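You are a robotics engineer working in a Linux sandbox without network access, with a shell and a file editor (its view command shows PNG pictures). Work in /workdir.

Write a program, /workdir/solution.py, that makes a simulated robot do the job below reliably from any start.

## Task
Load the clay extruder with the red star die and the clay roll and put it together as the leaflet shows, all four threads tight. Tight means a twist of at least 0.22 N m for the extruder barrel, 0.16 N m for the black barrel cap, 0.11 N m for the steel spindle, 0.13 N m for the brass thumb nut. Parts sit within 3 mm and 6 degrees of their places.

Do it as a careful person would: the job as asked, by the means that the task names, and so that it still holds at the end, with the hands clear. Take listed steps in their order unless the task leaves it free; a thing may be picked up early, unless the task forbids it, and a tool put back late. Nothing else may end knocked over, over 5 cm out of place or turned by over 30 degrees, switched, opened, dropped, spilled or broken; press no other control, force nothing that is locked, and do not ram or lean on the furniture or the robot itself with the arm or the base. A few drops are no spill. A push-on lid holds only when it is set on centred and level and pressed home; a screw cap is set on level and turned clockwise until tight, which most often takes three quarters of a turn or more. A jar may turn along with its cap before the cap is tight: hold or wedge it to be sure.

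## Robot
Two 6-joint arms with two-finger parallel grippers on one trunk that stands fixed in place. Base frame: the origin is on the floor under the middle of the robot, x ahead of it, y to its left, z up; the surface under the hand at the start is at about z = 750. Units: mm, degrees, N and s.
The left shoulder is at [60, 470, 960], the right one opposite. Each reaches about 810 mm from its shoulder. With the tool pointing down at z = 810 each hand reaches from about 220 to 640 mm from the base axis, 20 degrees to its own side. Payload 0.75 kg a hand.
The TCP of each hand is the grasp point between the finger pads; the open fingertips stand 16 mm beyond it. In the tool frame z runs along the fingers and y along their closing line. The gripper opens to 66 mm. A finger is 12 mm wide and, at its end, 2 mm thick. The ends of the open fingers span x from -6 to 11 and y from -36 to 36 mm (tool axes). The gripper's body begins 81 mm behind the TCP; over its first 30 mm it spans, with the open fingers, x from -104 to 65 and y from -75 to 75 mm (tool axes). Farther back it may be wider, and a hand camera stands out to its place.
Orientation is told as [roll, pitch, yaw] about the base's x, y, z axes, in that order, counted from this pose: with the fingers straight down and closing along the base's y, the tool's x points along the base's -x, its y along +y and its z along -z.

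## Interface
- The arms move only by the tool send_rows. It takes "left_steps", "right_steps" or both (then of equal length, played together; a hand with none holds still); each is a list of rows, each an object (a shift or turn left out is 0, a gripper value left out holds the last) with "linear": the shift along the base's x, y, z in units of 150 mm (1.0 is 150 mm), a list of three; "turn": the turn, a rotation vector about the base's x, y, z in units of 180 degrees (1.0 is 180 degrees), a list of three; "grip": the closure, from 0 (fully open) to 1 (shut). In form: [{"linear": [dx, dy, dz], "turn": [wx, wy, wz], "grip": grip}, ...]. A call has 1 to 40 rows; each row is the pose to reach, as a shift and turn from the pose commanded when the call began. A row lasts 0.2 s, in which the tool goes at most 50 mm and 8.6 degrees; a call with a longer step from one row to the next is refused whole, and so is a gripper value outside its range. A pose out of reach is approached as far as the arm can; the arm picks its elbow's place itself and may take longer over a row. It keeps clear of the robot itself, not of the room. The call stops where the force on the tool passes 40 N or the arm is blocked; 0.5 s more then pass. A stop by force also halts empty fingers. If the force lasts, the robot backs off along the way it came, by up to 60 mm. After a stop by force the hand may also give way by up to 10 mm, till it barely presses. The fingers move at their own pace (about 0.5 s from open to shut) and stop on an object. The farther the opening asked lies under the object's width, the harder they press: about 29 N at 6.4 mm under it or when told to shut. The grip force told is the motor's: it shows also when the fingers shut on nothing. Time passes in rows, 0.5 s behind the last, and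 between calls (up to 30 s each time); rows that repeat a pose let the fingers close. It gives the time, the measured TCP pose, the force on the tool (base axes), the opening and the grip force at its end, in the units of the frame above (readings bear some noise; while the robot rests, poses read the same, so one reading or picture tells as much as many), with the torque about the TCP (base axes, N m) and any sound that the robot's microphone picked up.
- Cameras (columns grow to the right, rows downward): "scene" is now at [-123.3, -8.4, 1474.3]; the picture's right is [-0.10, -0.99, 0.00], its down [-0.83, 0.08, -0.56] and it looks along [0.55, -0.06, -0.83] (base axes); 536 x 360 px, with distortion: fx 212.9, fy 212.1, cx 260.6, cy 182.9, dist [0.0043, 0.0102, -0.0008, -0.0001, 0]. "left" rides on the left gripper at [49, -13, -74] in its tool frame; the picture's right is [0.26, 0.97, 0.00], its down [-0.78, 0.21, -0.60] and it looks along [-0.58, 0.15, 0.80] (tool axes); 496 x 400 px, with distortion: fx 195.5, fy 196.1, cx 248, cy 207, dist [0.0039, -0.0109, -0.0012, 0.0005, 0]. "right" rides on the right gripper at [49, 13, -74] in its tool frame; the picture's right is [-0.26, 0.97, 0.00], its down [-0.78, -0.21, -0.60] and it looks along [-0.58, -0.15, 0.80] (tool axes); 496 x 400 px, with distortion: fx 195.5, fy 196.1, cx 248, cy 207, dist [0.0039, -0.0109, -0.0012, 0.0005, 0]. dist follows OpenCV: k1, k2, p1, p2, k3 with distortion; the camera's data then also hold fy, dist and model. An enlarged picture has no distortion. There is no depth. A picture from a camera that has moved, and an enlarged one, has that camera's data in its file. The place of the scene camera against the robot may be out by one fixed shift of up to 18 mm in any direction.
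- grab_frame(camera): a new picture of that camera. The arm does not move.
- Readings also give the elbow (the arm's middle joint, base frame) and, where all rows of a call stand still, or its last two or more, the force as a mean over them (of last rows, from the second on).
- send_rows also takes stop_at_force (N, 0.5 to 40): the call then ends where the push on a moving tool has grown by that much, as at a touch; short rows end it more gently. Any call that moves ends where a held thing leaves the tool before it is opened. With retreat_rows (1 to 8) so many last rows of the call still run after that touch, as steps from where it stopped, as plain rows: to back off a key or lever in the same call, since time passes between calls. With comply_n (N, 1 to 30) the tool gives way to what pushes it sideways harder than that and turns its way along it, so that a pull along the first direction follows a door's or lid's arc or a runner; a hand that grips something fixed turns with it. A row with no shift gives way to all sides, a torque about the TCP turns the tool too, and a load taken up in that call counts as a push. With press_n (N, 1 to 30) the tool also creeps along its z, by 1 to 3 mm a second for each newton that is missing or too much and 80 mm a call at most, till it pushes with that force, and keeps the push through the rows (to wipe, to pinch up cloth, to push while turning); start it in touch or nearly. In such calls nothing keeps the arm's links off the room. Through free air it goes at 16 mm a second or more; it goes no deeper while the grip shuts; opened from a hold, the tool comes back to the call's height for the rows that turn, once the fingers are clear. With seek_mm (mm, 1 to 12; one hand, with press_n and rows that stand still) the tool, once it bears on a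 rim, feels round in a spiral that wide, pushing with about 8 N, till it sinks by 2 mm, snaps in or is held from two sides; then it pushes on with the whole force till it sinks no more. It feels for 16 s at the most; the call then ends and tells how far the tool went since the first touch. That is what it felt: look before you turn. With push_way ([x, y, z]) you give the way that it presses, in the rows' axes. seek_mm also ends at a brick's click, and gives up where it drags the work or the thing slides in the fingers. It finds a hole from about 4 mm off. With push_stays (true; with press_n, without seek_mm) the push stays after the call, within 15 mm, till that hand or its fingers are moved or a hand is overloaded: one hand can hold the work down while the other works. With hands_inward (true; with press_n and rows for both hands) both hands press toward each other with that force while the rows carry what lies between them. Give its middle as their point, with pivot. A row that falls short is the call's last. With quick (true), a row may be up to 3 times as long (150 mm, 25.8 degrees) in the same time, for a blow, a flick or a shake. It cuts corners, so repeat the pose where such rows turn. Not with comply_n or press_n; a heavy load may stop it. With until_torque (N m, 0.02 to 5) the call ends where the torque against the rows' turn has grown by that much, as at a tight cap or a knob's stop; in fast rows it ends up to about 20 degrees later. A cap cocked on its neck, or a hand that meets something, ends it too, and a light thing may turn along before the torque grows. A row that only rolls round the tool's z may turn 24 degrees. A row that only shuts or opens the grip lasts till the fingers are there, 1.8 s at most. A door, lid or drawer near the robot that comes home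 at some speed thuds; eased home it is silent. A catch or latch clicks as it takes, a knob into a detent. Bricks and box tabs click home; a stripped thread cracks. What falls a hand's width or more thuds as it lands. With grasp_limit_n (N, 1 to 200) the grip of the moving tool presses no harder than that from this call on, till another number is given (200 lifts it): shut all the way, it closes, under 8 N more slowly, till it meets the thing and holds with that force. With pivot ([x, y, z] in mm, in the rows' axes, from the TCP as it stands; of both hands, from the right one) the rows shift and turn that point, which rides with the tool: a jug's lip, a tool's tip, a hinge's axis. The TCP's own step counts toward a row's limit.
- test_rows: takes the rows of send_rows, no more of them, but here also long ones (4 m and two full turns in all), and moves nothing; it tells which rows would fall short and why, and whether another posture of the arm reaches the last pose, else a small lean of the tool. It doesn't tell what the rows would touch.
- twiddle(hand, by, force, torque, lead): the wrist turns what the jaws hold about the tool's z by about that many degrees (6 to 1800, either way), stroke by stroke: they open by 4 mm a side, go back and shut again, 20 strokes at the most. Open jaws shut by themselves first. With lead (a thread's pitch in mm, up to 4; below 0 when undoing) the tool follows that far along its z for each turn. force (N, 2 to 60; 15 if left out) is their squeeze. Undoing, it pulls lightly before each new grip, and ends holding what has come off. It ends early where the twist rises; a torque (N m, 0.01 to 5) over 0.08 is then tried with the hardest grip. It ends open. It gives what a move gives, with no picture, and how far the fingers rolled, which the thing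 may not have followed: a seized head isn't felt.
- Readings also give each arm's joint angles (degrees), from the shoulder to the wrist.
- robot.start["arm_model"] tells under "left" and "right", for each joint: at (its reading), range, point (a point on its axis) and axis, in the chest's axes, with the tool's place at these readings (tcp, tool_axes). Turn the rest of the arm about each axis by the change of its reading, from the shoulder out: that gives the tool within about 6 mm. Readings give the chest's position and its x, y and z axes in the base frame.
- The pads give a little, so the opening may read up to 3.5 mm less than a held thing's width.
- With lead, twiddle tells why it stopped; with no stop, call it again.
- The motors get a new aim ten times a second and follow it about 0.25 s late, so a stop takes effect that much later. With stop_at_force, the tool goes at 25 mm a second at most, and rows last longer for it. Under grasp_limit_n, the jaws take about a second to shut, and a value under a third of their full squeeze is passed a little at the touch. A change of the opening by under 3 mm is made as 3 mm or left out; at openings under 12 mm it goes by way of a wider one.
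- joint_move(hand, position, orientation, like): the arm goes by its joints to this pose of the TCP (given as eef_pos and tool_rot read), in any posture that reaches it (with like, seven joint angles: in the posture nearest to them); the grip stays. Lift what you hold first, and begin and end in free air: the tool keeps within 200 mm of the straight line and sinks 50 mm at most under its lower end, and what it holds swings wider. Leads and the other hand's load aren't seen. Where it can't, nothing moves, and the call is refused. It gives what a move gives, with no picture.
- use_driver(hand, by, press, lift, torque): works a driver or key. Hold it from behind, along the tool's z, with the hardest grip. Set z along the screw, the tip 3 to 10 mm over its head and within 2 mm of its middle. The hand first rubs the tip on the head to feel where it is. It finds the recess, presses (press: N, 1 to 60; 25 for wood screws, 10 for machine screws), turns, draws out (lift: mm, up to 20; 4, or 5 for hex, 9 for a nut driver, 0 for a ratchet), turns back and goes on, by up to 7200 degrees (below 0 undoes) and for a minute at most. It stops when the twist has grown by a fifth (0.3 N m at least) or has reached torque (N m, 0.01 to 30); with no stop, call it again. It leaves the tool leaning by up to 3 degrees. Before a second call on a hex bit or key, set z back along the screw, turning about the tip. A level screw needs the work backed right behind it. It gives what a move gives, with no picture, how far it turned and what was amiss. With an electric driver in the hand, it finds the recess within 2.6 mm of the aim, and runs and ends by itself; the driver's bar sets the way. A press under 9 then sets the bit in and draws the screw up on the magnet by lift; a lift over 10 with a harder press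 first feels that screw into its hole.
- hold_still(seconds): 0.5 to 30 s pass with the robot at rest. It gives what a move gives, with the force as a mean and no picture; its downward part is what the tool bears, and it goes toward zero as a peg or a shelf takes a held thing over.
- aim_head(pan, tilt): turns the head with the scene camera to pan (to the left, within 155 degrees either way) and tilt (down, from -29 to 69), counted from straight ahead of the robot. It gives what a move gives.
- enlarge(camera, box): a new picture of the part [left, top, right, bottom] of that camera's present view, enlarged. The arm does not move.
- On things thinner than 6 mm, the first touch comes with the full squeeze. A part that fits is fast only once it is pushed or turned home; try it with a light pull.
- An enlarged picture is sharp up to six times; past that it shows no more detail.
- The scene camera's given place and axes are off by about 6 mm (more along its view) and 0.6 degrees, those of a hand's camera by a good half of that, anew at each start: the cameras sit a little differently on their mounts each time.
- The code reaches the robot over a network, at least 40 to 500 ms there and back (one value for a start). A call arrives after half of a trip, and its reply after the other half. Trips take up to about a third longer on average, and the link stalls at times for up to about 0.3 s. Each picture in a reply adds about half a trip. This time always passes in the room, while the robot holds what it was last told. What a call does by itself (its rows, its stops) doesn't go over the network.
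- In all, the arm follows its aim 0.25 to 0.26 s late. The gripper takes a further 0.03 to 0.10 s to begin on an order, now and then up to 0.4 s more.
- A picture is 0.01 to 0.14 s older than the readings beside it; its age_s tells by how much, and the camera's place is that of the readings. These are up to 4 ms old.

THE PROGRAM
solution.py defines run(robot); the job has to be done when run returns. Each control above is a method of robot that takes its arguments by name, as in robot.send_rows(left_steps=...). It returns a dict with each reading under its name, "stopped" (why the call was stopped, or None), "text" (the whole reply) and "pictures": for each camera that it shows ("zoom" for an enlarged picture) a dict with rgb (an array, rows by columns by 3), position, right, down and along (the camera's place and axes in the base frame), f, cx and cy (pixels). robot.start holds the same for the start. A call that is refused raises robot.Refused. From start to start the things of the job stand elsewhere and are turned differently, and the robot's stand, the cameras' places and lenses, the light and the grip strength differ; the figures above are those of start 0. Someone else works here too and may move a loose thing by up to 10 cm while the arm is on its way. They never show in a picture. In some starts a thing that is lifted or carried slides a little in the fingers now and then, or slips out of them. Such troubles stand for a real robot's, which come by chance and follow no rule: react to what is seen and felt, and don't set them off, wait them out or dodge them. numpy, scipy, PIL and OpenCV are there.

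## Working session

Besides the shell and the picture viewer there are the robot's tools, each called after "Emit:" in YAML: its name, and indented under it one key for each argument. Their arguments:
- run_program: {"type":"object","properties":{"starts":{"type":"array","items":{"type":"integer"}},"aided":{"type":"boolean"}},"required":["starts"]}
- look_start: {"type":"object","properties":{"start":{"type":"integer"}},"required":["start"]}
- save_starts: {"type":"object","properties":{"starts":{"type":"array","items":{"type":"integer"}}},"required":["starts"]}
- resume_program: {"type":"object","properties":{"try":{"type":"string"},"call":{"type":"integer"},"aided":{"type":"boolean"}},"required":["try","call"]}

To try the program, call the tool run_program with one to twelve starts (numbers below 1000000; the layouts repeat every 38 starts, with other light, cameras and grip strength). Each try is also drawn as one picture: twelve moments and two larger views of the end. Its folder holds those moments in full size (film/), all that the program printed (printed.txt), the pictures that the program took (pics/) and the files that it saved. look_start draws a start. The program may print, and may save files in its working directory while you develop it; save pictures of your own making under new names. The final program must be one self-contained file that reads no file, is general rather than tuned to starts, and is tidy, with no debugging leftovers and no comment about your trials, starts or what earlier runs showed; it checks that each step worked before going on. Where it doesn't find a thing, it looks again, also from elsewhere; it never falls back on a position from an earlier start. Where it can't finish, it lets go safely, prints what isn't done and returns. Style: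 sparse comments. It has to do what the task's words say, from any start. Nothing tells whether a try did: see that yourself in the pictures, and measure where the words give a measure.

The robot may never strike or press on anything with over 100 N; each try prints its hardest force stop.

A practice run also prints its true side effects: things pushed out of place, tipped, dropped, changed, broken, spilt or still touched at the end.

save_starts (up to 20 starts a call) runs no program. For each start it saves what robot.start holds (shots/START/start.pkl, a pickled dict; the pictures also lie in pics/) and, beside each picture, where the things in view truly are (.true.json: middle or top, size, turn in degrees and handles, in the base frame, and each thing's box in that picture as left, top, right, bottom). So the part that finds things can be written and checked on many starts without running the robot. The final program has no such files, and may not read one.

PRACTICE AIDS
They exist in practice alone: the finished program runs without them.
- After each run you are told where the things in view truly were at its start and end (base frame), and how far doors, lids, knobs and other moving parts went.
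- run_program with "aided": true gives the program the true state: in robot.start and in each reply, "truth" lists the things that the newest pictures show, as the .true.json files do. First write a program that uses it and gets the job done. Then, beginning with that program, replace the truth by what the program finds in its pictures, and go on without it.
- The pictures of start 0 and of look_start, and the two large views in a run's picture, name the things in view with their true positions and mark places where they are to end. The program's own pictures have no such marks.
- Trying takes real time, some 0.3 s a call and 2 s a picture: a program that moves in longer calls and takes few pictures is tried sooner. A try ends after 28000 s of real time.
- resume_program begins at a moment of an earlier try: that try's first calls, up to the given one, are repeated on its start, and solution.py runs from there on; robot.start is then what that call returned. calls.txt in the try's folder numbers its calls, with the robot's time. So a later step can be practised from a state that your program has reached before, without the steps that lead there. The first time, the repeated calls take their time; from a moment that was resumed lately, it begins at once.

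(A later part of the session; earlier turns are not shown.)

Emit:
run_program:
  starts: [48,130,49,77,78,79,80,84,86,88,90,124]
  aided: true

```text
start 48: the program ran to its end; ended at 1508 s after 931 calls; force stops 0; side effects: none; picture: runs/050_start48/film.png
truly, at the start (base frame, mm): extruder stand middle [500.0, -70.0, 797.0], turned -90.0 degrees; red star die middle [379.0, 36.0, 769.0], turned 168.0 degrees; red clay roll middle [428.0, 249.0, 788.0], turned -68.0 degrees; brass piston middle [267.0, 82.0, 767.0], turned -166.0 degrees; orange handle bar middle [302.0, -341.0, 766.0], turned 43.0 degrees; white catch slide middle [367.0, -60.0, 768.0], turned 160.0 degrees; extruder barrel middle [534.0, 201.0, 783.0], turned 169.0 degrees; black barrel cap middle [447.0, -388.0, 780.0], turned 62.0 degrees; steel spindle middle [497.0, -199.0, 775.0], turned -101.0 degrees; brass thumb nut middle [369.0, -171.0, 766.0], turned -88.0 degrees; blue round die middle [345.0, 90.0, 769.0], turned -90.0 degrees; yellow square die middle [345.0, 240.0, 769.0], turned -90.0 degrees; extruder ware board middle [440.0, -70.0, 763.0], turned -90.0 degrees
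truly, at the end (base frame, mm): extruder stand middle [499.0, -70.0, 797.0], turned -90.0 degrees; red star die middle [498.0, -70.0, 835.0], turned -111.0 degrees; red clay roll middle [498.0, -71.0, 872.0], turned -125.0 degrees; orange handle bar middle [498.0, -70.0, 979.0], turned -172.0 degrees; white catch slide middle [484.0, -69.0, 780.0], turned 90.0 degrees; extruder barrel middle [499.0, -70.0, 868.0], turned 158.0 degrees; black barrel cap middle [499.0, -70.0, 923.0], turned 87.0 degrees; brass thumb nut middle [499.0, -70.0, 991.0], turned 146.0 degrees; yellow square die middle [345.0, 240.0, 769.0], turned -90.0 degrees
Setback: the red star die is not where it was.
Setback: the spindle cannot be put in place as it is held.
The extruder is loaded and put together.

start 130: the program ran to its end; ended at 1508 s after 958 calls; force stops 0; side effects: none; picture: runs/050_start130/film.png
truly, at the start (base frame, mm): extruder stand middle [600.0, 30.0, 797.0], turned -90.0 degrees; red star die middle [366.0, 251.0, 760.0], turned 138.0 degrees; red clay roll middle [501.0, 336.0, 788.0], turned 102.0 degrees; brass piston middle [649.0, 194.0, 772.0], turned -16.0 degrees; orange handle bar middle [412.0, -206.0, 766.0], turned 163.0 degrees; white catch slide middle [460.0, 84.0, 768.0], turned -22.0 degrees; extruder barrel middle [610.0, 253.0, 783.0], turned -90.0 degrees; black barrel cap middle [514.0, -106.0, 780.0], turned -69.0 degrees; steel spindle middle [726.0, -267.0, 765.0], turned 105.0 degrees; brass thumb nut middle [368.0, -2.0, 762.0], turned -91.0 degrees; blue round die middle [445.0, 190.0, 769.0], turned -90.0 degrees; yellow square die middle [445.0, 340.0, 769.0], turned -90.0 degrees; extruder ware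 board middle [540.0, 30.0, 763.0], turned -90.0 degrees
truly, at the end (base frame, mm): extruder stand middle [604.0, 27.0, 797.0], turned -90.0 degrees; orange handle bar middle [604.0, 26.0, 979.0], turned 180.0 degrees; white catch slide middle [589.0, 27.0, 780.0], turned 88.0 degrees; extruder barrel middle [604.0, 27.0, 868.0], turned 97.0 degrees; black barrel cap middle [604.0, 27.0, 923.0], turned -51.0 degrees; steel spindle middle [604.0, 27.0, 960.0], turned -180.0 degrees; brass thumb nut middle [604.0, 27.0, 991.0], turned 26.0 degrees; yellow square die middle [447.0, 339.0, 769.0], turned -90.0 degrees; blue round die middle [447.0, 189.0, 769.0], turned -90.0 degrees
The extruder is loaded and put together.

start 49: the program ran to its end; ended at 1420 s after 887 calls; force stops 0; side effects: none; picture: runs/050_start49/film.png
truly, at the start (base frame, mm): extruder stand middle [442.0, -337.0, 797.0], turned -169.0 degrees; red star die middle [458.0, 114.0, 769.0], turned 125.0 degrees; red clay roll middle [274.0, -90.0, 788.0], turned 94.0 degrees; brass piston middle [405.0, 185.0, 772.0], turned -35.0 degrees; orange handle bar middle [312.0, -177.0, 766.0], turned -77.0 degrees; white catch slide middle [344.0, 45.0, 768.0], turned -152.0 degrees; extruder barrel middle [545.0, 257.0, 783.0], turned 90.0 degrees; black barrel cap middle [485.0, -217.0, 780.0], turned -106.0 degrees; steel spindle middle [375.0, -151.0, 775.0], turned 139.0 degrees; brass thumb nut middle [376.0, -222.0, 766.0], turned -6.0 degrees; extruder ware board middle [428.0, -21.0, 763.0], turned -89.0 degrees; blue round die middle [331.0, 138.0, 769.0], turned -89.0 degrees; yellow square die middle [330.0, 288.0, 769.0], turned -89.0 degrees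; extruder leaflet middle [727.0, 17.0, 883.0], turned -95.0 degrees
truly, at the end (base frame, mm): extruder stand middle [442.0, -336.0, 797.0], turned -169.0 degrees; red star die middle [441.0, -336.0, 835.0], turned -48.0 degrees; red clay roll middle [441.0, -335.0, 872.0], turned 58.0 degrees; brass piston middle [442.0, -336.0, 912.0], turned -87.0 degrees; orange handle bar middle [442.0, -336.0, 979.0], turned 179.0 degrees; white catch slide middle [439.0, -321.0, 780.0], turned 11.0 degrees; extruder barrel middle [442.0, -336.0, 868.0], turned -142.0 degrees; black barrel cap middle [442.0, -336.0, 923.0], turned -115.0 degrees; steel spindle middle [442.0, -336.0, 960.0], turned -91.0 degrees; brass thumb nut middle [442.0, -336.0, 991.0], turned -35.0 degrees; yellow square die middle [330.0, 288.0, 769.0], turned -89.0 degrees; blue round die middle [331.0, 138.0, 769.0], turned -89.0 degrees
The extruder is loaded and put together.

start 77: the program ran to its end; ended at 1724 s after 922 calls; force stops 0; side effects: none; picture: runs/050_start77/film.png
truly, at the start (base frame, mm): extruder stand middle [550.0, -20.0, 797.0], turned -90.0 degrees; red star die middle [319.0, 232.0, 760.0], turned 125.0 degrees; red clay roll middle [408.0, 84.0, 788.0], turned -77.0 degrees; brass piston middle [580.0, 257.0, 772.0], turned 107.0 degrees; orange handle bar middle [521.0, -329.0, 766.0], turned -85.0 degrees; white catch slide middle [576.0, 136.0, 768.0], turned 50.0 degrees; extruder barrel middle [470.0, 309.0, 783.0], turned -14.0 degrees; black barrel cap middle [499.0, -164.0, 780.0], turned 7.0 degrees; steel spindle middle [604.0, -314.0, 775.0], turned 105.0 degrees; brass thumb nut middle [336.0, -131.0, 766.0], turned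 54.0 degrees; blue round die middle [395.0, 140.0, 769.0], turned -90.0 degrees; yellow square die middle [395.0, 290.0, 769.0], turned -90.0 degrees; extruder ware board middle [490.0, -20.0, 763.0], turned -90.0 degrees
truly, at the end (base frame, mm): extruder stand middle [554.0, -17.0, 797.0], turned -91.0 degrees; red clay roll middle [553.0, -17.0, 872.0], turned -52.0 degrees; brass piston middle [554.0, -17.0, 912.0], turned 151.0 degrees; orange handle bar middle [554.0, -17.0, 979.0], turned -89.0 degrees; white catch slide middle [539.0, -16.0, 780.0], turned 87.0 degrees; extruder barrel middle [554.0, -17.0, 868.0], turned 110.0 degrees; black barrel cap middle [554.0, -17.0, 923.0], turned -83.0 degrees; steel spindle middle [554.0, -17.0, 960.0], turned 177.0 degrees; brass thumb nut middle [554.0, -17.0, 991.0], turned 179.0 degrees; yellow square die middle [396.0, 291.0, 769.0], turned -90.0 degrees; blue round die middle [396.0, 141.0, 769.0], turned -90.0 degrees
Setback: the right arm: stopped (right hand): the held thing left the tool; the commanded pose is now the measured one.
The extruder is loaded and put together.

start 78: the program ran to its end; ended at 1301 s after 938 calls; force stops 2, the hardest at 42 N; side effects: none; picture: runs/050_start78/film.png
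truly, at the start (base frame, mm): extruder stand middle [500.0, -70.0, 797.0], turned -90.0 degrees; red star die middle [494.0, 162.0, 769.0], turned 93.0 degrees; red clay roll middle [562.0, 145.0, 788.0], turned 16.0 degrees; brass piston middle [417.0, 236.0, 772.0], turned 147.0 degrees; orange handle bar middle [411.0, -317.0, 766.0], turned -142.0 degrees; white catch slide middle [345.0, -70.0, 768.0], turned 0.0 degrees; extruder barrel middle [484.0, 59.0, 783.0], turned -123.0 degrees; black barrel cap middle [508.0, -387.0, 780.0], turned 10.0 degrees; steel spindle middle [289.0, -181.0, 775.0], turned 139.0 degrees; brass thumb nut middle [270.0, -10.0, 762.0], turned 107.0 degrees; blue round die middle [345.0, 90.0, 769.0], turned -90.0 degrees; yellow square die middle [345.0, 240.0, 769.0], turned -90.0 degrees; extruder ware board middle [440.0, -70.0, 763.0], turned -90.0 degrees; extruder leaflet middle [736.0, -43.0, 883.0], turned -92.0 degrees
truly, at the end (base frame, mm): extruder stand middle [519.0, -70.0, 797.0], turned -89.0 degrees; red star die middle [519.0, -70.0, 835.0], turned 160.0 degrees; red clay roll middle [518.0, -70.0, 872.0], turned -67.0 degrees; brass piston middle [519.0, -70.0, 912.0], turned 9.0 degrees; orange handle bar middle [519.0, -70.0, 979.0], turned 30.0 degrees; white catch slide middle [505.0, -69.0, 780.0], turned -89.0 degrees; extruder barrel middle [519.0, -70.0, 868.0], turned 105.0 degrees; black barrel cap middle [519.0, -70.0, 923.0], turned 35.0 degrees; steel spindle middle [519.0, -70.0, 960.0], turned -149.0 degrees; brass thumb nut middle [519.0, -70.0, 991.0], turned -25.0 degrees; yellow square die middle [346.0, 240.0, 769.0], turned -90.0 degrees
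Setback: the catch slide cannot be put in place as it is held.
The extruder is loaded and put together.

start 79: the program ran to its end; ended at 1383 s after 1009 calls; force stops 0; side effects: none; picture: runs/050_start79/film.png
truly, at the start (base frame, mm): extruder stand middle [500.0, 130.0, 797.0], turned -90.0 degrees; red star die middle [559.0, 427.0, 769.0], turned -148.0 degrees; red clay roll middle [554.0, 364.0, 788.0], turned -116.0 degrees; brass piston middle [356.0, 366.0, 772.0], turned -43.0 degrees; orange handle bar middle [491.0, -115.0, 766.0], turned -93.0 degrees; white catch slide middle [361.0, 194.0, 768.0], turned 153.0 degrees; extruder barrel middle [537.0, 256.0, 783.0], turned -128.0 degrees; black barrel cap middle [284.0, 39.0, 780.0], turned -122.0 degrees; steel spindle middle [424.0, -179.0, 775.0], turned 121.0 degrees; brass thumb nut middle [461.0, 5.0, 766.0], turned 81.0 degrees; blue round die middle [345.0, 290.0, 769.0], turned -90.0 degrees; yellow square die middle [345.0, 440.0, 769.0], turned -90.0 degrees; extruder ware board middle [440.0, 130.0, 763.0], turned -90.0 degrees
truly, at the end (base frame, mm): extruder stand middle [539.0, 129.0, 797.0], turned -89.0 degrees; orange handle bar middle [539.0, 129.0, 979.0], turned -26.0 degrees; white catch slide middle [524.0, 128.0, 780.0], turned 90.0 degrees; extruder barrel middle [539.0, 129.0, 868.0], turned 127.0 degrees; black barrel cap middle [539.0, 129.0, 923.0], turned -105.0 degrees; steel spindle middle [539.0, 129.0, 960.0], turned -118.0 degrees; brass thumb nut middle [539.0, 129.0, 991.0], turned 85.0 degrees; yellow square die middle [345.0, 440.0, 769.0], turned -90.0 degrees; blue round die middle [346.0, 290.0, 769.0], turned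 -90.0 degrees
Setback: the fingers lost the catch slide.
Setback: the catch slide is not where it was.
Setback: the catch slide is not where it was.
Setback: the catch slide needs another grip.
The extruder is loaded and put together.

start 80: the program ran to its end; ended at 1324 s after 849 calls; force stops 0; side effects: none; picture: runs/050_start80/film.png
truly, at the start (base frame, mm): extruder stand middle [500.0, 30.0, 797.0], turned -90.0 degrees; red star die middle [522.0, 343.0, 769.0], turned -101.0 degrees; red clay roll middle [541.0, 254.0, 788.0], turned 113.0 degrees; brass piston middle [269.0, 239.0, 767.0], turned -92.0 degrees; orange handle bar middle [511.0, -202.0, 766.0], turned -155.0 degrees; white catch slide middle [310.0, 50.0, 768.0], turned 141.0 degrees; extruder barrel middle [449.0, 281.0, 783.0], turned -31.0 degrees; black barrel cap middle [496.0, -323.0, 780.0], turned 31.0 degrees; steel spindle middle [484.0, -83.0, 775.0], turned -37.0 degrees; brass thumb nut middle [389.0, -60.0, 766.0], turned -93.0 degrees; blue round die middle [345.0, 190.0, 769.0], turned -90.0 degrees; yellow square die middle [345.0, 340.0, 769.0], turned -90.0 degrees; extruder ware board middle [440.0, 30.0, 763.0], turned -90.0 degrees; extruder leaflet middle [721.0, -14.0, 883.0], turned -94.0 degrees
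truly, at the end (base frame, mm): extruder stand middle [507.0, 31.0, 797.0], turned -93.0 degrees; orange handle bar middle [507.0, 31.0, 979.0], turned -28.0 degrees; white catch slide middle [492.0, 32.0, 780.0], turned -95.0 degrees; extruder barrel middle [507.0, 31.0, 868.0], turned 143.0 degrees; black barrel cap middle [507.0, 31.0, 923.0], turned 163.0 degrees; steel spindle middle [507.0, 31.0, 960.0], turned -122.0 degrees; brass thumb nut middle [507.0, 31.0, 991.0], turned -85.0 degrees; yellow square die middle [346.0, 339.0, 769.0], turned -90.0 degrees; blue round die middle [346.0, 189.0, 769.0], turned -90.0 degrees
The extruder is loaded and put together.

start 84: the program ran to its end; ended at 1502 s after 936 calls; force stops 0; side effects: none; picture: runs/050_start84/film.png
truly, at the start (base frame, mm): extruder stand middle [550.0, 80.0, 797.0], turned -90.0 degrees; red star die middle [482.0, 272.0, 769.0], turned 27.0 degrees; red clay roll middle [473.0, 375.0, 788.0], turned -66.0 degrees; brass piston middle [553.0, 249.0, 772.0], turned -123.0 degrees; orange handle bar middle [475.0, -254.0, 766.0], turned -146.0 degrees; white catch slide middle [456.0, -133.0, 768.0], turned -78.0 degrees; extruder barrel middle [552.0, 416.0, 783.0], turned 71.0 degrees; black barrel cap middle [317.0, -186.0, 777.0], turned 119.0 degrees; steel spindle middle [556.0, -48.0, 775.0], turned 46.0 degrees; brass thumb nut middle [320.0, -94.0, 762.0], turned -53.0 degrees; blue round die middle [395.0, 240.0, 769.0], turned -90.0 degrees; yellow square die middle [395.0, 390.0, 769.0], turned -90.0 degrees; extruder ware board middle [490.0, 80.0, 763.0], turned -90.0 degrees
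truly, at the end (base frame, mm): extruder stand middle [552.0, 78.0, 797.0], turned -90.0 degrees; orange handle bar middle [552.0, 78.0, 979.0], turned -56.0 degrees; white catch slide middle [538.0, 77.0, 780.0], turned 90.0 degrees; extruder barrel middle [552.0, 78.0, 868.0], turned 44.0 degrees; black barrel cap middle [552.0, 78.0, 923.0], turned 166.0 degrees; steel spindle middle [552.0, 78.0, 960.0], turned -142.0 degrees; brass thumb nut middle [552.0, 78.0, 991.0], turned 55.0 degrees; yellow square die middle [396.0, 389.0, 769.0], turned -90.0 degrees; blue round die middle [396.0, 239.0, 769.0], turned -90.0 degrees
Setback: that is the thumb nut, not the piston.
The extruder is loaded and put together.

start 86: the program ran to its end; ended at 1187 s after 834 calls; force stops 0; side effects: none; picture: runs/050_start86/film.png
truly, at the start (base frame, mm): extruder stand middle [500.0, -70.0, 797.0], turned -90.0 degrees; red star die middle [379.0, 36.0, 769.0], turned 168.0 degrees; red clay roll middle [428.0, 249.0, 788.0], turned -68.0 degrees; brass piston middle [267.0, 82.0, 767.0], turned -165.0 degrees; orange handle bar middle [302.0, -341.0, 766.0], turned 43.0 degrees; white catch slide middle [367.0, -60.0, 768.0], turned 160.0 degrees; extruder barrel middle [534.0, 201.0, 783.0], turned 169.0 degrees; black barrel cap middle [447.0, -388.0, 780.0], turned 62.0 degrees; steel spindle middle [497.0, -199.0, 775.0], turned -101.0 degrees; brass thumb nut middle [369.0, -171.0, 766.0], turned -88.0 degrees; blue round die middle [345.0, 90.0, 769.0], turned -90.0 degrees; yellow square die middle [345.0, 240.0, 769.0], turned -90.0 degrees; extruder ware board middle [440.0, -70.0, 763.0], turned -90.0 degrees
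truly, at the end (base frame, mm): extruder stand middle [498.0, -70.0, 797.0], turned -91.0 degrees; red star die middle [497.0, -69.0, 835.0], turned 149.0 degrees; red clay roll middle [498.0, -69.0, 872.0], turned 24.0 degrees; orange handle bar middle [498.0, -69.0, 979.0], turned -177.0 degrees; white catch slide middle [483.0, -69.0, 780.0], turned 89.0 degrees; extruder barrel middle [498.0, -70.0, 868.0], turned 151.0 degrees; black barrel cap middle [498.0, -70.0, 923.0], turned 19.0 degrees; brass thumb nut middle [498.0, -70.0, 991.0], turned 147.0 degrees; yellow square die middle [345.0, 240.0, 769.0], turned -90.0 degrees
The extruder is loaded and put together.

start 88: the program ran to its end; ended at 1505 s after 873 calls; force stops 0; side effects: none; picture: runs/050_start88/film.png
truly, at the start (base frame, mm): extruder stand middle [550.0, 18.0, 797.0], turned -74.0 degrees; red star die middle [522.0, 334.0, 769.0], turned -33.0 degrees; red clay roll middle [334.0, 74.0, 788.0], turned 44.0 degrees; brass piston middle [493.0, 211.0, 772.0], turned 170.0 degrees; orange handle bar middle [340.0, -146.0, 766.0], turned 117.0 degrees; white catch slide middle [411.0, 12.0, 768.0], turned -14.0 degrees; extruder barrel middle [610.0, 171.0, 783.0], turned -39.0 degrees; black barrel cap middle [581.0, -376.0, 780.0], turned -138.0 degrees; steel spindle middle [503.0, -240.0, 775.0], turned 65.0 degrees; brass thumb nut middle [585.0, -130.0, 766.0], turned -31.0 degrees; blue round die middle [395.0, 140.0, 769.0], turned -90.0 degrees; yellow square die middle [395.0, 290.0, 769.0], turned -90.0 degrees; extruder ware board middle [490.0, -20.0, 763.0], turned -90.0 degrees
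truly, at the end (base frame, mm): extruder stand middle [554.0, 16.0, 797.0], turned -74.0 degrees; orange handle bar middle [554.0, 16.0, 979.0], turned 147.0 degrees; white catch slide middle [539.0, 12.0, 780.0], turned -73.0 degrees; extruder barrel middle [554.0, 16.0, 868.0], turned 93.0 degrees; black barrel cap middle [554.0, 16.0, 923.0], turned -40.0 degrees; steel spindle middle [554.0, 16.0, 960.0], turned -124.0 degrees; brass thumb nut middle [554.0, 16.0, 991.0], turned 34.0 degrees; yellow square die middle [397.0, 290.0, 769.0], turned -90.0 degrees; blue round die middle [396.0, 140.0, 769.0], turned -90.0 degrees
The extruder is loaded and put together.

start 90: the program ran to its end; ended at 1499 s after 892 calls; force stops 0; side effects: none; picture: runs/050_start90/film.png
truly, at the start (base frame, mm): extruder stand middle [500.0, 30.0, 797.0], turned -90.0 degrees; red star die middle [410.0, 172.0, 769.0], turned 11.0 degrees; red clay roll middle [569.0, 139.0, 788.0], turned -88.0 degrees; brass piston middle [471.0, 329.0, 772.0], turned 40.0 degrees; orange handle bar middle [311.0, -108.0, 766.0], turned 25.0 degrees; white catch slide middle [294.0, 18.0, 768.0], turned 14.0 degrees; extruder barrel middle [410.0, 264.0, 783.0], turned -9.0 degrees; black barrel cap middle [374.0, -246.0, 780.0], turned 31.0 degrees; steel spindle middle [577.0, -310.0, 775.0], turned 32.0 degrees; brass thumb nut middle [399.0, -164.0, 766.0], turned -70.0 degrees; blue round die middle [345.0, 190.0, 769.0], turned -90.0 degrees; yellow square die middle [345.0, 340.0, 769.0], turned -90.0 degrees; extruder ware board middle [440.0, 30.0, 763.0], turned -90.0 degrees; extruder leaflet middle [719.0, 15.0, 883.0], turned -88.0 degrees
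truly, at the end (base frame, mm): extruder stand middle [501.0, 31.0, 797.0], turned -91.0 degrees; orange handle bar middle [501.0, 31.0, 979.0], turned 127.0 degrees; white catch slide middle [486.0, 32.0, 780.0], turned -90.0 degrees; extruder barrel middle [501.0, 31.0, 868.0], turned 113.0 degrees; black barrel cap middle [501.0, 31.0, 923.0], turned -100.0 degrees; steel spindle middle [501.0, 31.0, 960.0], turned -145.0 degrees; brass thumb nut middle [501.0, 31.0, 991.0], turned 179.0 degrees; yellow square die middle [345.0, 340.0, 769.0], turned -90.0 degrees; blue round die middle [345.0, 190.0, 769.0], turned -90.0 degrees
Setback: the left arm: stopped in row 6 (left hand): the held thing left the tool; the commanded pose is now the measured one.
Setback: the piston is not in the fingers as it should be.
Setback: the left arm: stopped in row 1 (left hand): the held thing left the tool; the commanded pose is now the measured one.
The extruder is loaded and put together.

start 124: the program ran to its end; ended at 1684 s after 1076 calls; force stops 0; side effects: none; picture: runs/050_start124/film.png
truly, at the start (base frame, mm): extruder stand middle [500.0, -70.0, 797.0], turned -90.0 degrees; red star die middle [379.0, 36.0, 769.0], turned 168.0 degrees; red clay roll middle [428.0, 249.0, 788.0], turned -68.0 degrees; brass piston middle [267.0, 82.0, 767.0], turned -166.0 degrees; orange handle bar middle [302.0, -341.0, 766.0], turned 43.0 degrees; white catch slide middle [367.0, -60.0, 768.0], turned 160.0 degrees; extruder barrel middle [534.0, 201.0, 783.0], turned 169.0 degrees; black barrel cap middle [447.0, -388.0, 780.0], turned 62.0 degrees; steel spindle middle [497.0, -199.0, 775.0], turned -101.0 degrees; brass thumb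 nut middle [369.0, -171.0, 766.0], turned -88.0 degrees; blue round die middle [345.0, 90.0, 769.0], turned -90.0 degrees; yellow square die middle [345.0, 240.0, 769.0], turned -90.0 degrees; extruder ware board middle [440.0, -70.0, 763.0], turned -90.0 degrees
truly, at the end (base frame, mm): extruder stand middle [531.0, -67.0, 797.0], turned -90.0 degrees; red star die middle [531.0, -66.0, 835.0], turned 150.0 degrees; red clay roll middle [532.0, -67.0, 872.0], turned 25.0 degrees; brass piston middle [531.0, -67.0, 912.0], turned 69.0 degrees; orange handle bar middle [531.0, -66.0, 979.0], turned -176.0 degrees; white catch slide middle [453.0, -62.0, 778.0], turned 93.0 degrees; extruder barrel middle [531.0, -67.0, 868.0], turned 161.0 degrees; black barrel cap middle [531.0, -67.0, 923.0], turned 85.0 degrees; brass thumb nut middle [531.0, -67.0, 991.0], turned 139.0 degrees; yellow square die middle [345.0, 240.0, 769.0], turned -90.0 degrees
Setback: the right arm: stopped in row 6 (right hand): the held thing left the tool; the commanded pose is now the measured one.
Setback: the fingers lost the catch slide.
Setback: the catch slide is not where it was.
Setback: the catch slide is not seated.
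Setback: the fingers missed the catch slide.
Setback: the fingers missed the catch slide.
Setback: the fingers missed the catch slide.
Setback: the fingers missed the catch slide.
Setback: the fingers missed the catch slide.
Stopped, because the fingers missed the catch slide. Not done: catch slide.
```

```bash
cd /workdir/runs; for s in 78 79 124; do echo "=== $s"; awk '/SAVED nut/,/END/' 050_start$s/log.txt | grep -v "settle" | head -60 | cut -c1-190; done
```

```text
=== 78
719|1069 SAVED nut
720|1069 look v82 stand 0.9 [-0. -0.  0.] [-0.2  0.1  0.1]
720|1069 absent catch slide 0.0
survey sta0.94 die1.25 die1.21 sli0.95
728|1069 plan catch slide 9.04 6.52 right -52 [-53.46   0.    21.74] None
733|1082 look v84 stand 0.83 [ 0.1  0.3 -0. ] [0.1 1.  0.3]
733|1082 stop 1.0667062
738|1090 look v85 catch slide 0.87 [ 0.2 -0.4  0.3] [-0.4  1.9 -0.7]
745|1098 shut 53.0 31.4
746|1100 lift 1.62
749|1102 look v86 catch slide 0.71 [ 0.5 -0.3 -0.1] [-0.   1.3  1.5]
751|1104 look v87 catch slide 0.78 wide [-0.6 -2.1  0.1]
751|1104 placing 1.92 [ 71.39  38.76 100.81 -72.66  50.84 126.67]
761|1114 look v88 catch slide 0.74 [ 0.  -0.  -0.2] [-0.4 -0.1  0. ]
763|1115 look v89 catch slide 0.96 wide [ -4.9   0.5 -21.5]
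763|1115 short 0.0
   # 764 send_rows ["right hand out of reach, approached as far as the arm can: row 5 (row 5: the arm would meet the robot's body; short by 3.0 mm and 3.0 degrees)"]
781|1137 over [-20.71  10.8   -6.26] [-0.25  4.74  1.61]
785|1142 slide 4 13.19 [  6.98 -15.02  11.07] [ 2.7  9.4 -9.3] T(-57,-6) z3-48 yaw-89 tilt15
787|1145 slide 8 16.39 [  1.72 -11.78  11.28] [ 3.6 10.6 -8.8] T(-54,0) z3-49 yaw-89 tilt15
789|1147 slide 12 20.66 [ 4.61 -7.57  9.82] [-4.7 -7.4  5.4] T(-50,-3) z2-47 yaw-89 tilt15
791|1150 slide 16 23.37 [ 4.38 -4.81 10.03] [-5.8 -9.2  5.1] T(-47,-3) z2-47 yaw-89 tilt15
793|1152 slide 20 26.29 [ 2.41 -1.84 10.91] [ -7.1 -10.2   7.8] T(-44,-1) z3-48 yaw-89 tilt15
795|1155 slide 24 27.91 [ 0.6  -0.17 11.4 ] [-8.6 -8.6  7.1] T(-42,1) z3-49 yaw-89 tilt15
797|1157 slide 28 31.53 [-1.39  3.49 12.39] [-8.7 -9.8  8.3] T(-39,2) z5-49 yaw-89 tilt14
799|1160 slide 32 35.93 [-2.36  7.89 12.99] [-9.3 -9.1  7.7] T(-34,3) z7-45 yaw-89 tilt11
801|1162 slide 36 37.96 [-1.63 10.01 13.31] [-6.4 -4.3  6.3] T(-33,2) z8-44 yaw-89 tilt10
803|1163 rest [35.5  -2.91  1.69] 2.7 T(-22,-2) z11-38 yaw-89 tilt5
807|1170 TROUBLE the catch slide cannot be put in place as it is held put_in/bring/placing Trouble
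809|1173 lift 11.59
818|1181 look v90 catch slide 0.43 [ 8.7  2.8 -0.4] [-5.9  5.8  6. ]
820|1183 look v91 catch slide 0.52 wide [-6.3 -2.8 -3.3]
   # 823 send_rows stopped: stopped in row 5 (right hand): the force on the tool passed its limit at 40 N (the readings are from after the stop); the commanded pose is now the measured one
825|1190 lift 1.2
828|1193 look v92 catch slide 0.43 [9.  2.4 0.3] [-5.3  5.8  7.3]
830|1194 look v93 catch slide 0.65 wide [-4.  -7.7 -5. ]
   # 837 send_rows stopped: stopped in row 5 (right hand): the force on the tool passed its limit at 42 N (the readings are from after the stop); the commanded pose is now the measured one
survey sta0.83 die1.25 die1.21 sli0.73 sta0.91 die1.25 die1.21 sli0.97
858|1211 plan catch slide 10.09 7.59 right -52 [-53.46   0.    21.74] None
862|1223 look v96 stand 0.88 [-0.1  0.1  0. ] [-0.1  0.7  0.1]
862|1223 stop 1.0556464
867|1231 look v97 catch slide 0.8 [-0.1  0.1  1.1] [-1.5  2.   0. ]
867|1231 look v97 catch slide 0.88 wide [-0.8  2.1 -0.1]
873|1238 shut 53.0 30.8
874|1240 lift 0.85
877|1242 look v98 catch slide 0.71 [ 0.3 -0.1 -1.1] [0.5 0.9 0.7]
879|1243 look v99 catch slide 0.92 wide [-0.1 -0.4  0.2]
879|1243 placing 1.94 [ 68.76  38.96 101.03 103.84 -48.54 -53.37]
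888|1258 look v100 catch slide 0.78 [ 0.  -1.1 -0.9] [ 1.1 -0.5  0.8]
890|1260 look v101 catch slide 0.86 wide [ 0.4 -0.7  1. ]
890|1260 short 0.0
895|1266 over [0.04 0.7  8.71] [ 0.28 -0.08  0.41]
896|1268 down 0 [-0.28 -0.76  0.52] [ 0.07 -0.01  0.06] [-5.3 -8.3  4.7]
900|1273 slide 4 2.45 [ -1.51 -24.43  12.79] [ 2.5  7.9 -4.7] T(-26,1) z12-28 yaw-89 tilt0
902|1275 slide 8 7.32 [ -0.84 -19.63  12.54] [ 1.3  4.2 -5.2] T(-21,0) z12-28 yaw-89 tilt0
904|1278 slide 12 9.6 [ -0.21 -17.35  12.75] [-8.2 -9.8  6.3] T(-19,0) z12-28 yaw-89 tilt0
906|1280 slide 16 12.82 [ -1.16 -14.06  12.62] [-7.9 -7.8  6.7] T(-16,1) z12-28 yaw-89 tilt0
908|1283 slide 20 14.14 [ -1.43 -12.7   12.93] [-12.1  -9.5   6.7] T(-15,1) z12-28 yaw-89 tilt0
910|1285 slide 24 14.38 [ -1.6  -12.58  12.49] [-16.8 -14.   10. ] T(-14,1) z12-28 yaw-89 tilt0
912|1286 rest [2.48 1.68 0.6 ] 0.38 T(-14,1) z12-28 yaw-89 tilt0
=== 79
762|1132 SAVED nut
763|1132 look v90 stand 0.78 [-0.1 -0.1 -0.1] [ 0.6  0.3 -0.3]
763|1132 absent catch slide 0.008657796
survey sta0.91 sli1.22 die1.19 die1.18
771|1132 plan catch slide 8.98 6.25 left -52 [-53.46   0.    21.74] None
775|1145 look v92 stand 0.77 [ 0.  -0.1  0. ] [-1.2 -2.7  0.4]
775|1145 stop 1.0464542
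781|1154 look v93 catch slide 0.67 [-0.1  0.1 -0.2] [ 0.8  0.7 -0.3]
781|1154 look v93 catch slide 0.65 wide [ 0.2 -0.8 -0.2]
785|1159 shut 53.2 21.7
786|1161 lift 0.4
789|1164 look v94 catch slide 0.79 [-1.6  0.7 -1.1] [-0.6 -1.  -0.1]
791|1165 look v95 catch slide 0.85 wide [-0.2 -0.7  0.5]
791|1165 placing 1.73 [ 70.27  33.36 116.05  96.24 -50.25 -39.11]
802|1184 look v96 catch slide 0.89 [-0.1 11.  -0.2] [ -2.6  -0.9 -13.2]
802|1184 short 0.0
818|1205 over [-13.7  -13.7    3.46] [-0.19  0.06 -2.  ]
819|1206 down 0 [-11.45 -13.46  -3.8 ] [ 0.26 -0.24 -1.78] [-13.9   6.1   5.4]
survey sta0.69 die1.20 die1.19 sli0.63[11] sta0.81 die1.23 die1.19 sli0.82[12]
844|1220 plan catch slide 10.03 7.39 left -52 [-53.46   0.    21.74] None
848|1235 look v99 stand 0.74 [ 0.  -0.   0.4] [-1.4 -2.  -0.1]
848|1235 stop 0.75309646
852|1240 look v100 catch slide 0.42 [-1.5 -2.5 -1.5] [-23.7   1.    0.3]
852|1240 look v100 catch slide 0.6 wide [-7.5 -1.8 -0.6]
852|1240 TROUBLE the catch slide is not where it was fetch/pick/sight Trouble
survey sta0.80 die1.23 die1.19 sli0.62[11] sta0.80 die1.21 die1.19 sli0.60[11]
873|1249 plan catch slide 9.87 7.47 left -40 [-51.84   0.    22.91] None
877|1262 look v103 stand 0.72 [-0.1  0.  -0. ] [ 1.9 -1.7  0.1]
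877|1262 stop 0.74871147
881|1265 look v104 catch slide 0.4 [-2.   0.5 -0.4] [ 0.5 -0.  -0.4]
881|1265 look v104 catch slide 0.57 wide [-5.4 -3.5 -0.1]
881|1265 TROUBLE the catch slide is not where it was fetch/pick/sight Trouble
survey sta0.81 die1.21 die1.19 sli0.61[11] sta0.80 die1.21 die1.19 sli0.81[12]
901|1273 plan catch slide 11.02 8.39 left -52 [-53.46   0.    21.74] None
905|1286 look v107 stand 0.72 [ 0.1 -0.   0.4] [-1.3 -1.9 -0.2]
905|1286 stop 0.7674805
909|1289 look v108 catch slide 0.45 [ 1.9 -0.2  3.7] [-10.4  -2.1  -1.8]
909|1289 look v108 catch slide 0.75 wide [11.5  0.8 -2.7]
909|1289 TROUBLE the catch slide needs another grip fetch/pick Trouble
survey sta0.79 die1.23 die1.19 sli0.81 sta0.79 die1.23 die1.19 sli0.82
930|1299 plan catch slide 11.14 8.47 left -40 [-51.84   0.    22.91] None
934|1309 look v111 stand 0.76 [-0.1 -0.   0.1] [ 1.7 -1.8  0.3]
934|1309 stop 0.7580911
939|1317 look v112 catch slide 0.74 [-2.3 -0.1 -0.2] [-0.9 -0.3  0.7]
939|1317 look v112 catch slide 0.72 wide [-0.8 -0.3 -2.3]
944|1323 shut 53.2 22.2
945|1325 lift 0.36
948|1328 look v113 catch slide 0.85 [-0.  -0.4 -0.4] [ 0.8  0.9 -0.3]
948|1328 placing 2.67 [ 60.63  31.8  107.62 -63.48  39.08 113.45]
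962|1341 look v114 catch slide 0.87 [-0.  -0.6  0.4] [1.  0.  0.4]
962|1341 short 0.0
967|1348 over [-0.22 -0.54  7.33] [-0.22  0.27  0.19]
968|1349 down 0 [-0.39 -0.1   0.59] [-0.3   0.21  0.23] [ 1.4 -0.8  2.5]
972|1354 slide 4 3.78 [  0.55 -23.2   12.46] [-8.2  8.7  6.5] T(-24,-1) z12-29 yaw92 tilt0
974|1357 slide 8 7.43 [  0.23 -19.57  12.47] [-9.5  9.5  6.6] T(-20,-1) z12-29 yaw92 tilt0
976|1359 slide 12 10.36 [  0.7  -16.65  12.68] [-8.2  6.5  7.5] T(-17,-1) z12-29 yaw92 tilt1
978|1362 slide 16 12.87 [  0.72 -14.14  12.62] [-10.2  10.9   7.5] T(-15,-1) z12-29 yaw92 tilt0
980|1364 slide 20 13.07 [  0.66 -14.03  12.27] [-18.6  14.4  11.4] T(-14,-2) z12-29 yaw92 tilt0
982|1367 slide 24 13.51 [  0.58 -13.68  11.83] [-21.4  16.   13.5] T(-15,-2) z12-28 yaw91 tilt0
984|1368 rest [ 1.25 -0.77 -0.03] 0.23 T(-15,-2) z12-28 yaw91 tilt0
=== 124
728|1258 SAVED nut
729|1258 look v81 stand 0.88 [ 0.  -0.  -0.1] [-0.4 -3.3  0.2]
729|1258 absent catch slide 0.0
survey sta0.69 die1.23 die1.16 sli1.14
737|1258 plan catch slide 8.89 6.55 right -52 [-53.46   0.    21.74] None
741|1276 look v83 stand 0.87 [-0.3  0.1 -0. ] [ 1.1 -7.9 -0. ]
741|1276 stop 1.0337241
746|1285 look v84 catch slide 0.78 [-0.4  0.2  1.2] [ 2.9 -0.9 -0.4]
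746|1285 look v84 catch slide 0.78 wide [ 3.5 -3.1 -0.2]
754|1296 shut 53.3 33.1
   # 755 send_rows stopped: stopped in row 6 (right hand): the held thing left the tool; the commanded pose is now the measured one
755|1299 TROUBLE the right arm: stopped in row 6 (right hand): the held thing left the tool; the commanded pose is now the measured one fetch/pick/lift/back_off/follow/check Trouble
survey sta0.70 die1.23 die1.15 sli0.68 sta0.74 die1.23 die1.16 sli0.94
777|1310 plan catch slide 9.88 7.53 right -52 [-53.46   0.    21.74] None
781|1327 look v87 stand 0.88 [-0.2  0.1 -0.1] [ 1.  -1.  -0.2]
781|1327 stop 1.0752697
786|1336 look v88 catch slide 0.92 [-0.2  0.  -0.3] [ 0.8  0.3 -0. ]
794|1346 shut 52.8 33.2
795|1349 lift 1.9
798|1351 look v89 catch slide 0.71 [ 0.1 -0.2  0.1] [0.1 0.6 0.7]
800|1353 look v90 catch slide 0.84 wide [0.2 0.3 0.8]
800|1353 placing 1.91 [ 71.79  38.77 101.29 106.28 -50.68 -52.64]
809|1369 look v91 catch slide 0.69 [-0.1  0.8 -0.3] [-0.6 -0.1 -0.3]
811|1371 look v92 catch slide 0.94 wide [ -4.8   1.2 -16.7]
811|1371 short 0.0
825|1392 over [-17.9   13.25   2.87] [0.59 0.02 1.87]
826|1394 down 0 [-15.45  13.07  -4.14] [-0.12 -0.08  1.92] [-15.2  -8.9   5.3]
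survey sta0.71 die1.23 die1.16 sli0.67[11] sta0.79 die1.23 die1.16 sli0.90[12]
851|1410 plan catch slide 11.36 8.61 right -52 [-53.46   0.    21.74] None
855|1428 look v95 stand 0.82 [ 0.   0.1 -0.2] [ 0.3 -2.3  0. ]
855|1428 stop 0.8026794
860|1438 look v96 catch slide 0.38 [ 0.6 -1.3  0.7] [-1.3 -0.2  0. ]
860|1438 look v96 catch slide 0.58 wide [-8.6 -6.3 -4.8]
860|1438 TROUBLE the catch slide is not where it was fetch/pick/sight Trouble
survey sta0.80 die1.23 die1.16 sli0.58[11]
875|1450 look v98 stand 0.77 [ 0.1 -0.   0.1] [ 0.3 -0.2  0.1]
875|1450 in place? catch slide 0.90625906
survey sta0.87 die1.23 die1.18
884|1450 look v100 stand 0.77 [ 0.  -0.   0.1] [ 0.1 -0.1  0.2]
885|1450 inspect catch slide 0.90717626 [-48.79   3.89   0.  ] 1.5 T(-78,5) z0-36 yaw93 tilt10
885|1450 TROUBLE the catch slide is not seated inspect Trouble
survey sta0.80 die1.23 die1.16 sta0.81 die1.23 die1.16
901|1450 plan catch slide 12.38 9.61 right -52 [-53.46   0.    21.74] None
905|1478 look v103 stand 0.84 [-0.   0.  -0.2] [ 0.1 -2.6  0.1]
910|1488 look v104 catch slide 0.71 [1.2 0.4 2.1] [-28.3  -6.3  -0.6]
913|1491 look v105 catch slide 0.64 [ 0.6 -0.8  1.1] [-11.   -2.3   1. ]
918|1498 shut 0.0 24.9
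918|1498 TROUBLE the fingers missed the catch slide fetch/pick Trouble
survey sta0.80 die1.23 die1.16 sta0.80 die1.23 die1.16
939|1508 plan catch slide 13.29 10.61 right -52 [-53.46   0.    21.74] None
943|1524 look v108 stand 0.81 [ 0.1 -0.   0. ] [ 0.5 -2.4 -0.1]
948|1533 look v109 catch slide 0.67 [ 0.2 -0.7  0.5] [ 0.7 -0.3 -0.6]
953|1541 shut 0.0 24.5
953|1541 TROUBLE the fingers missed the catch slide fetch/pick Trouble
survey sta0.80 die1.23 die1.16 sta0.80 die1.23 die1.16
974|1550 plan catch slide 14.28 11.61 right -52 [-53.46   0.    21.74] None
978|1565 look v112 stand 0.83 [-0.   0.  -0.2] [ 0.2 -2.3 -0.1]
983|1575 look v113 catch slide 0.69 [ 0.2 -0.2  0.2] [ 1.   0.  -0.9]
988|1582 shut 0.0 25.6
988|1582 TROUBLE the fingers missed the catch slide fetch/pick Trouble
```

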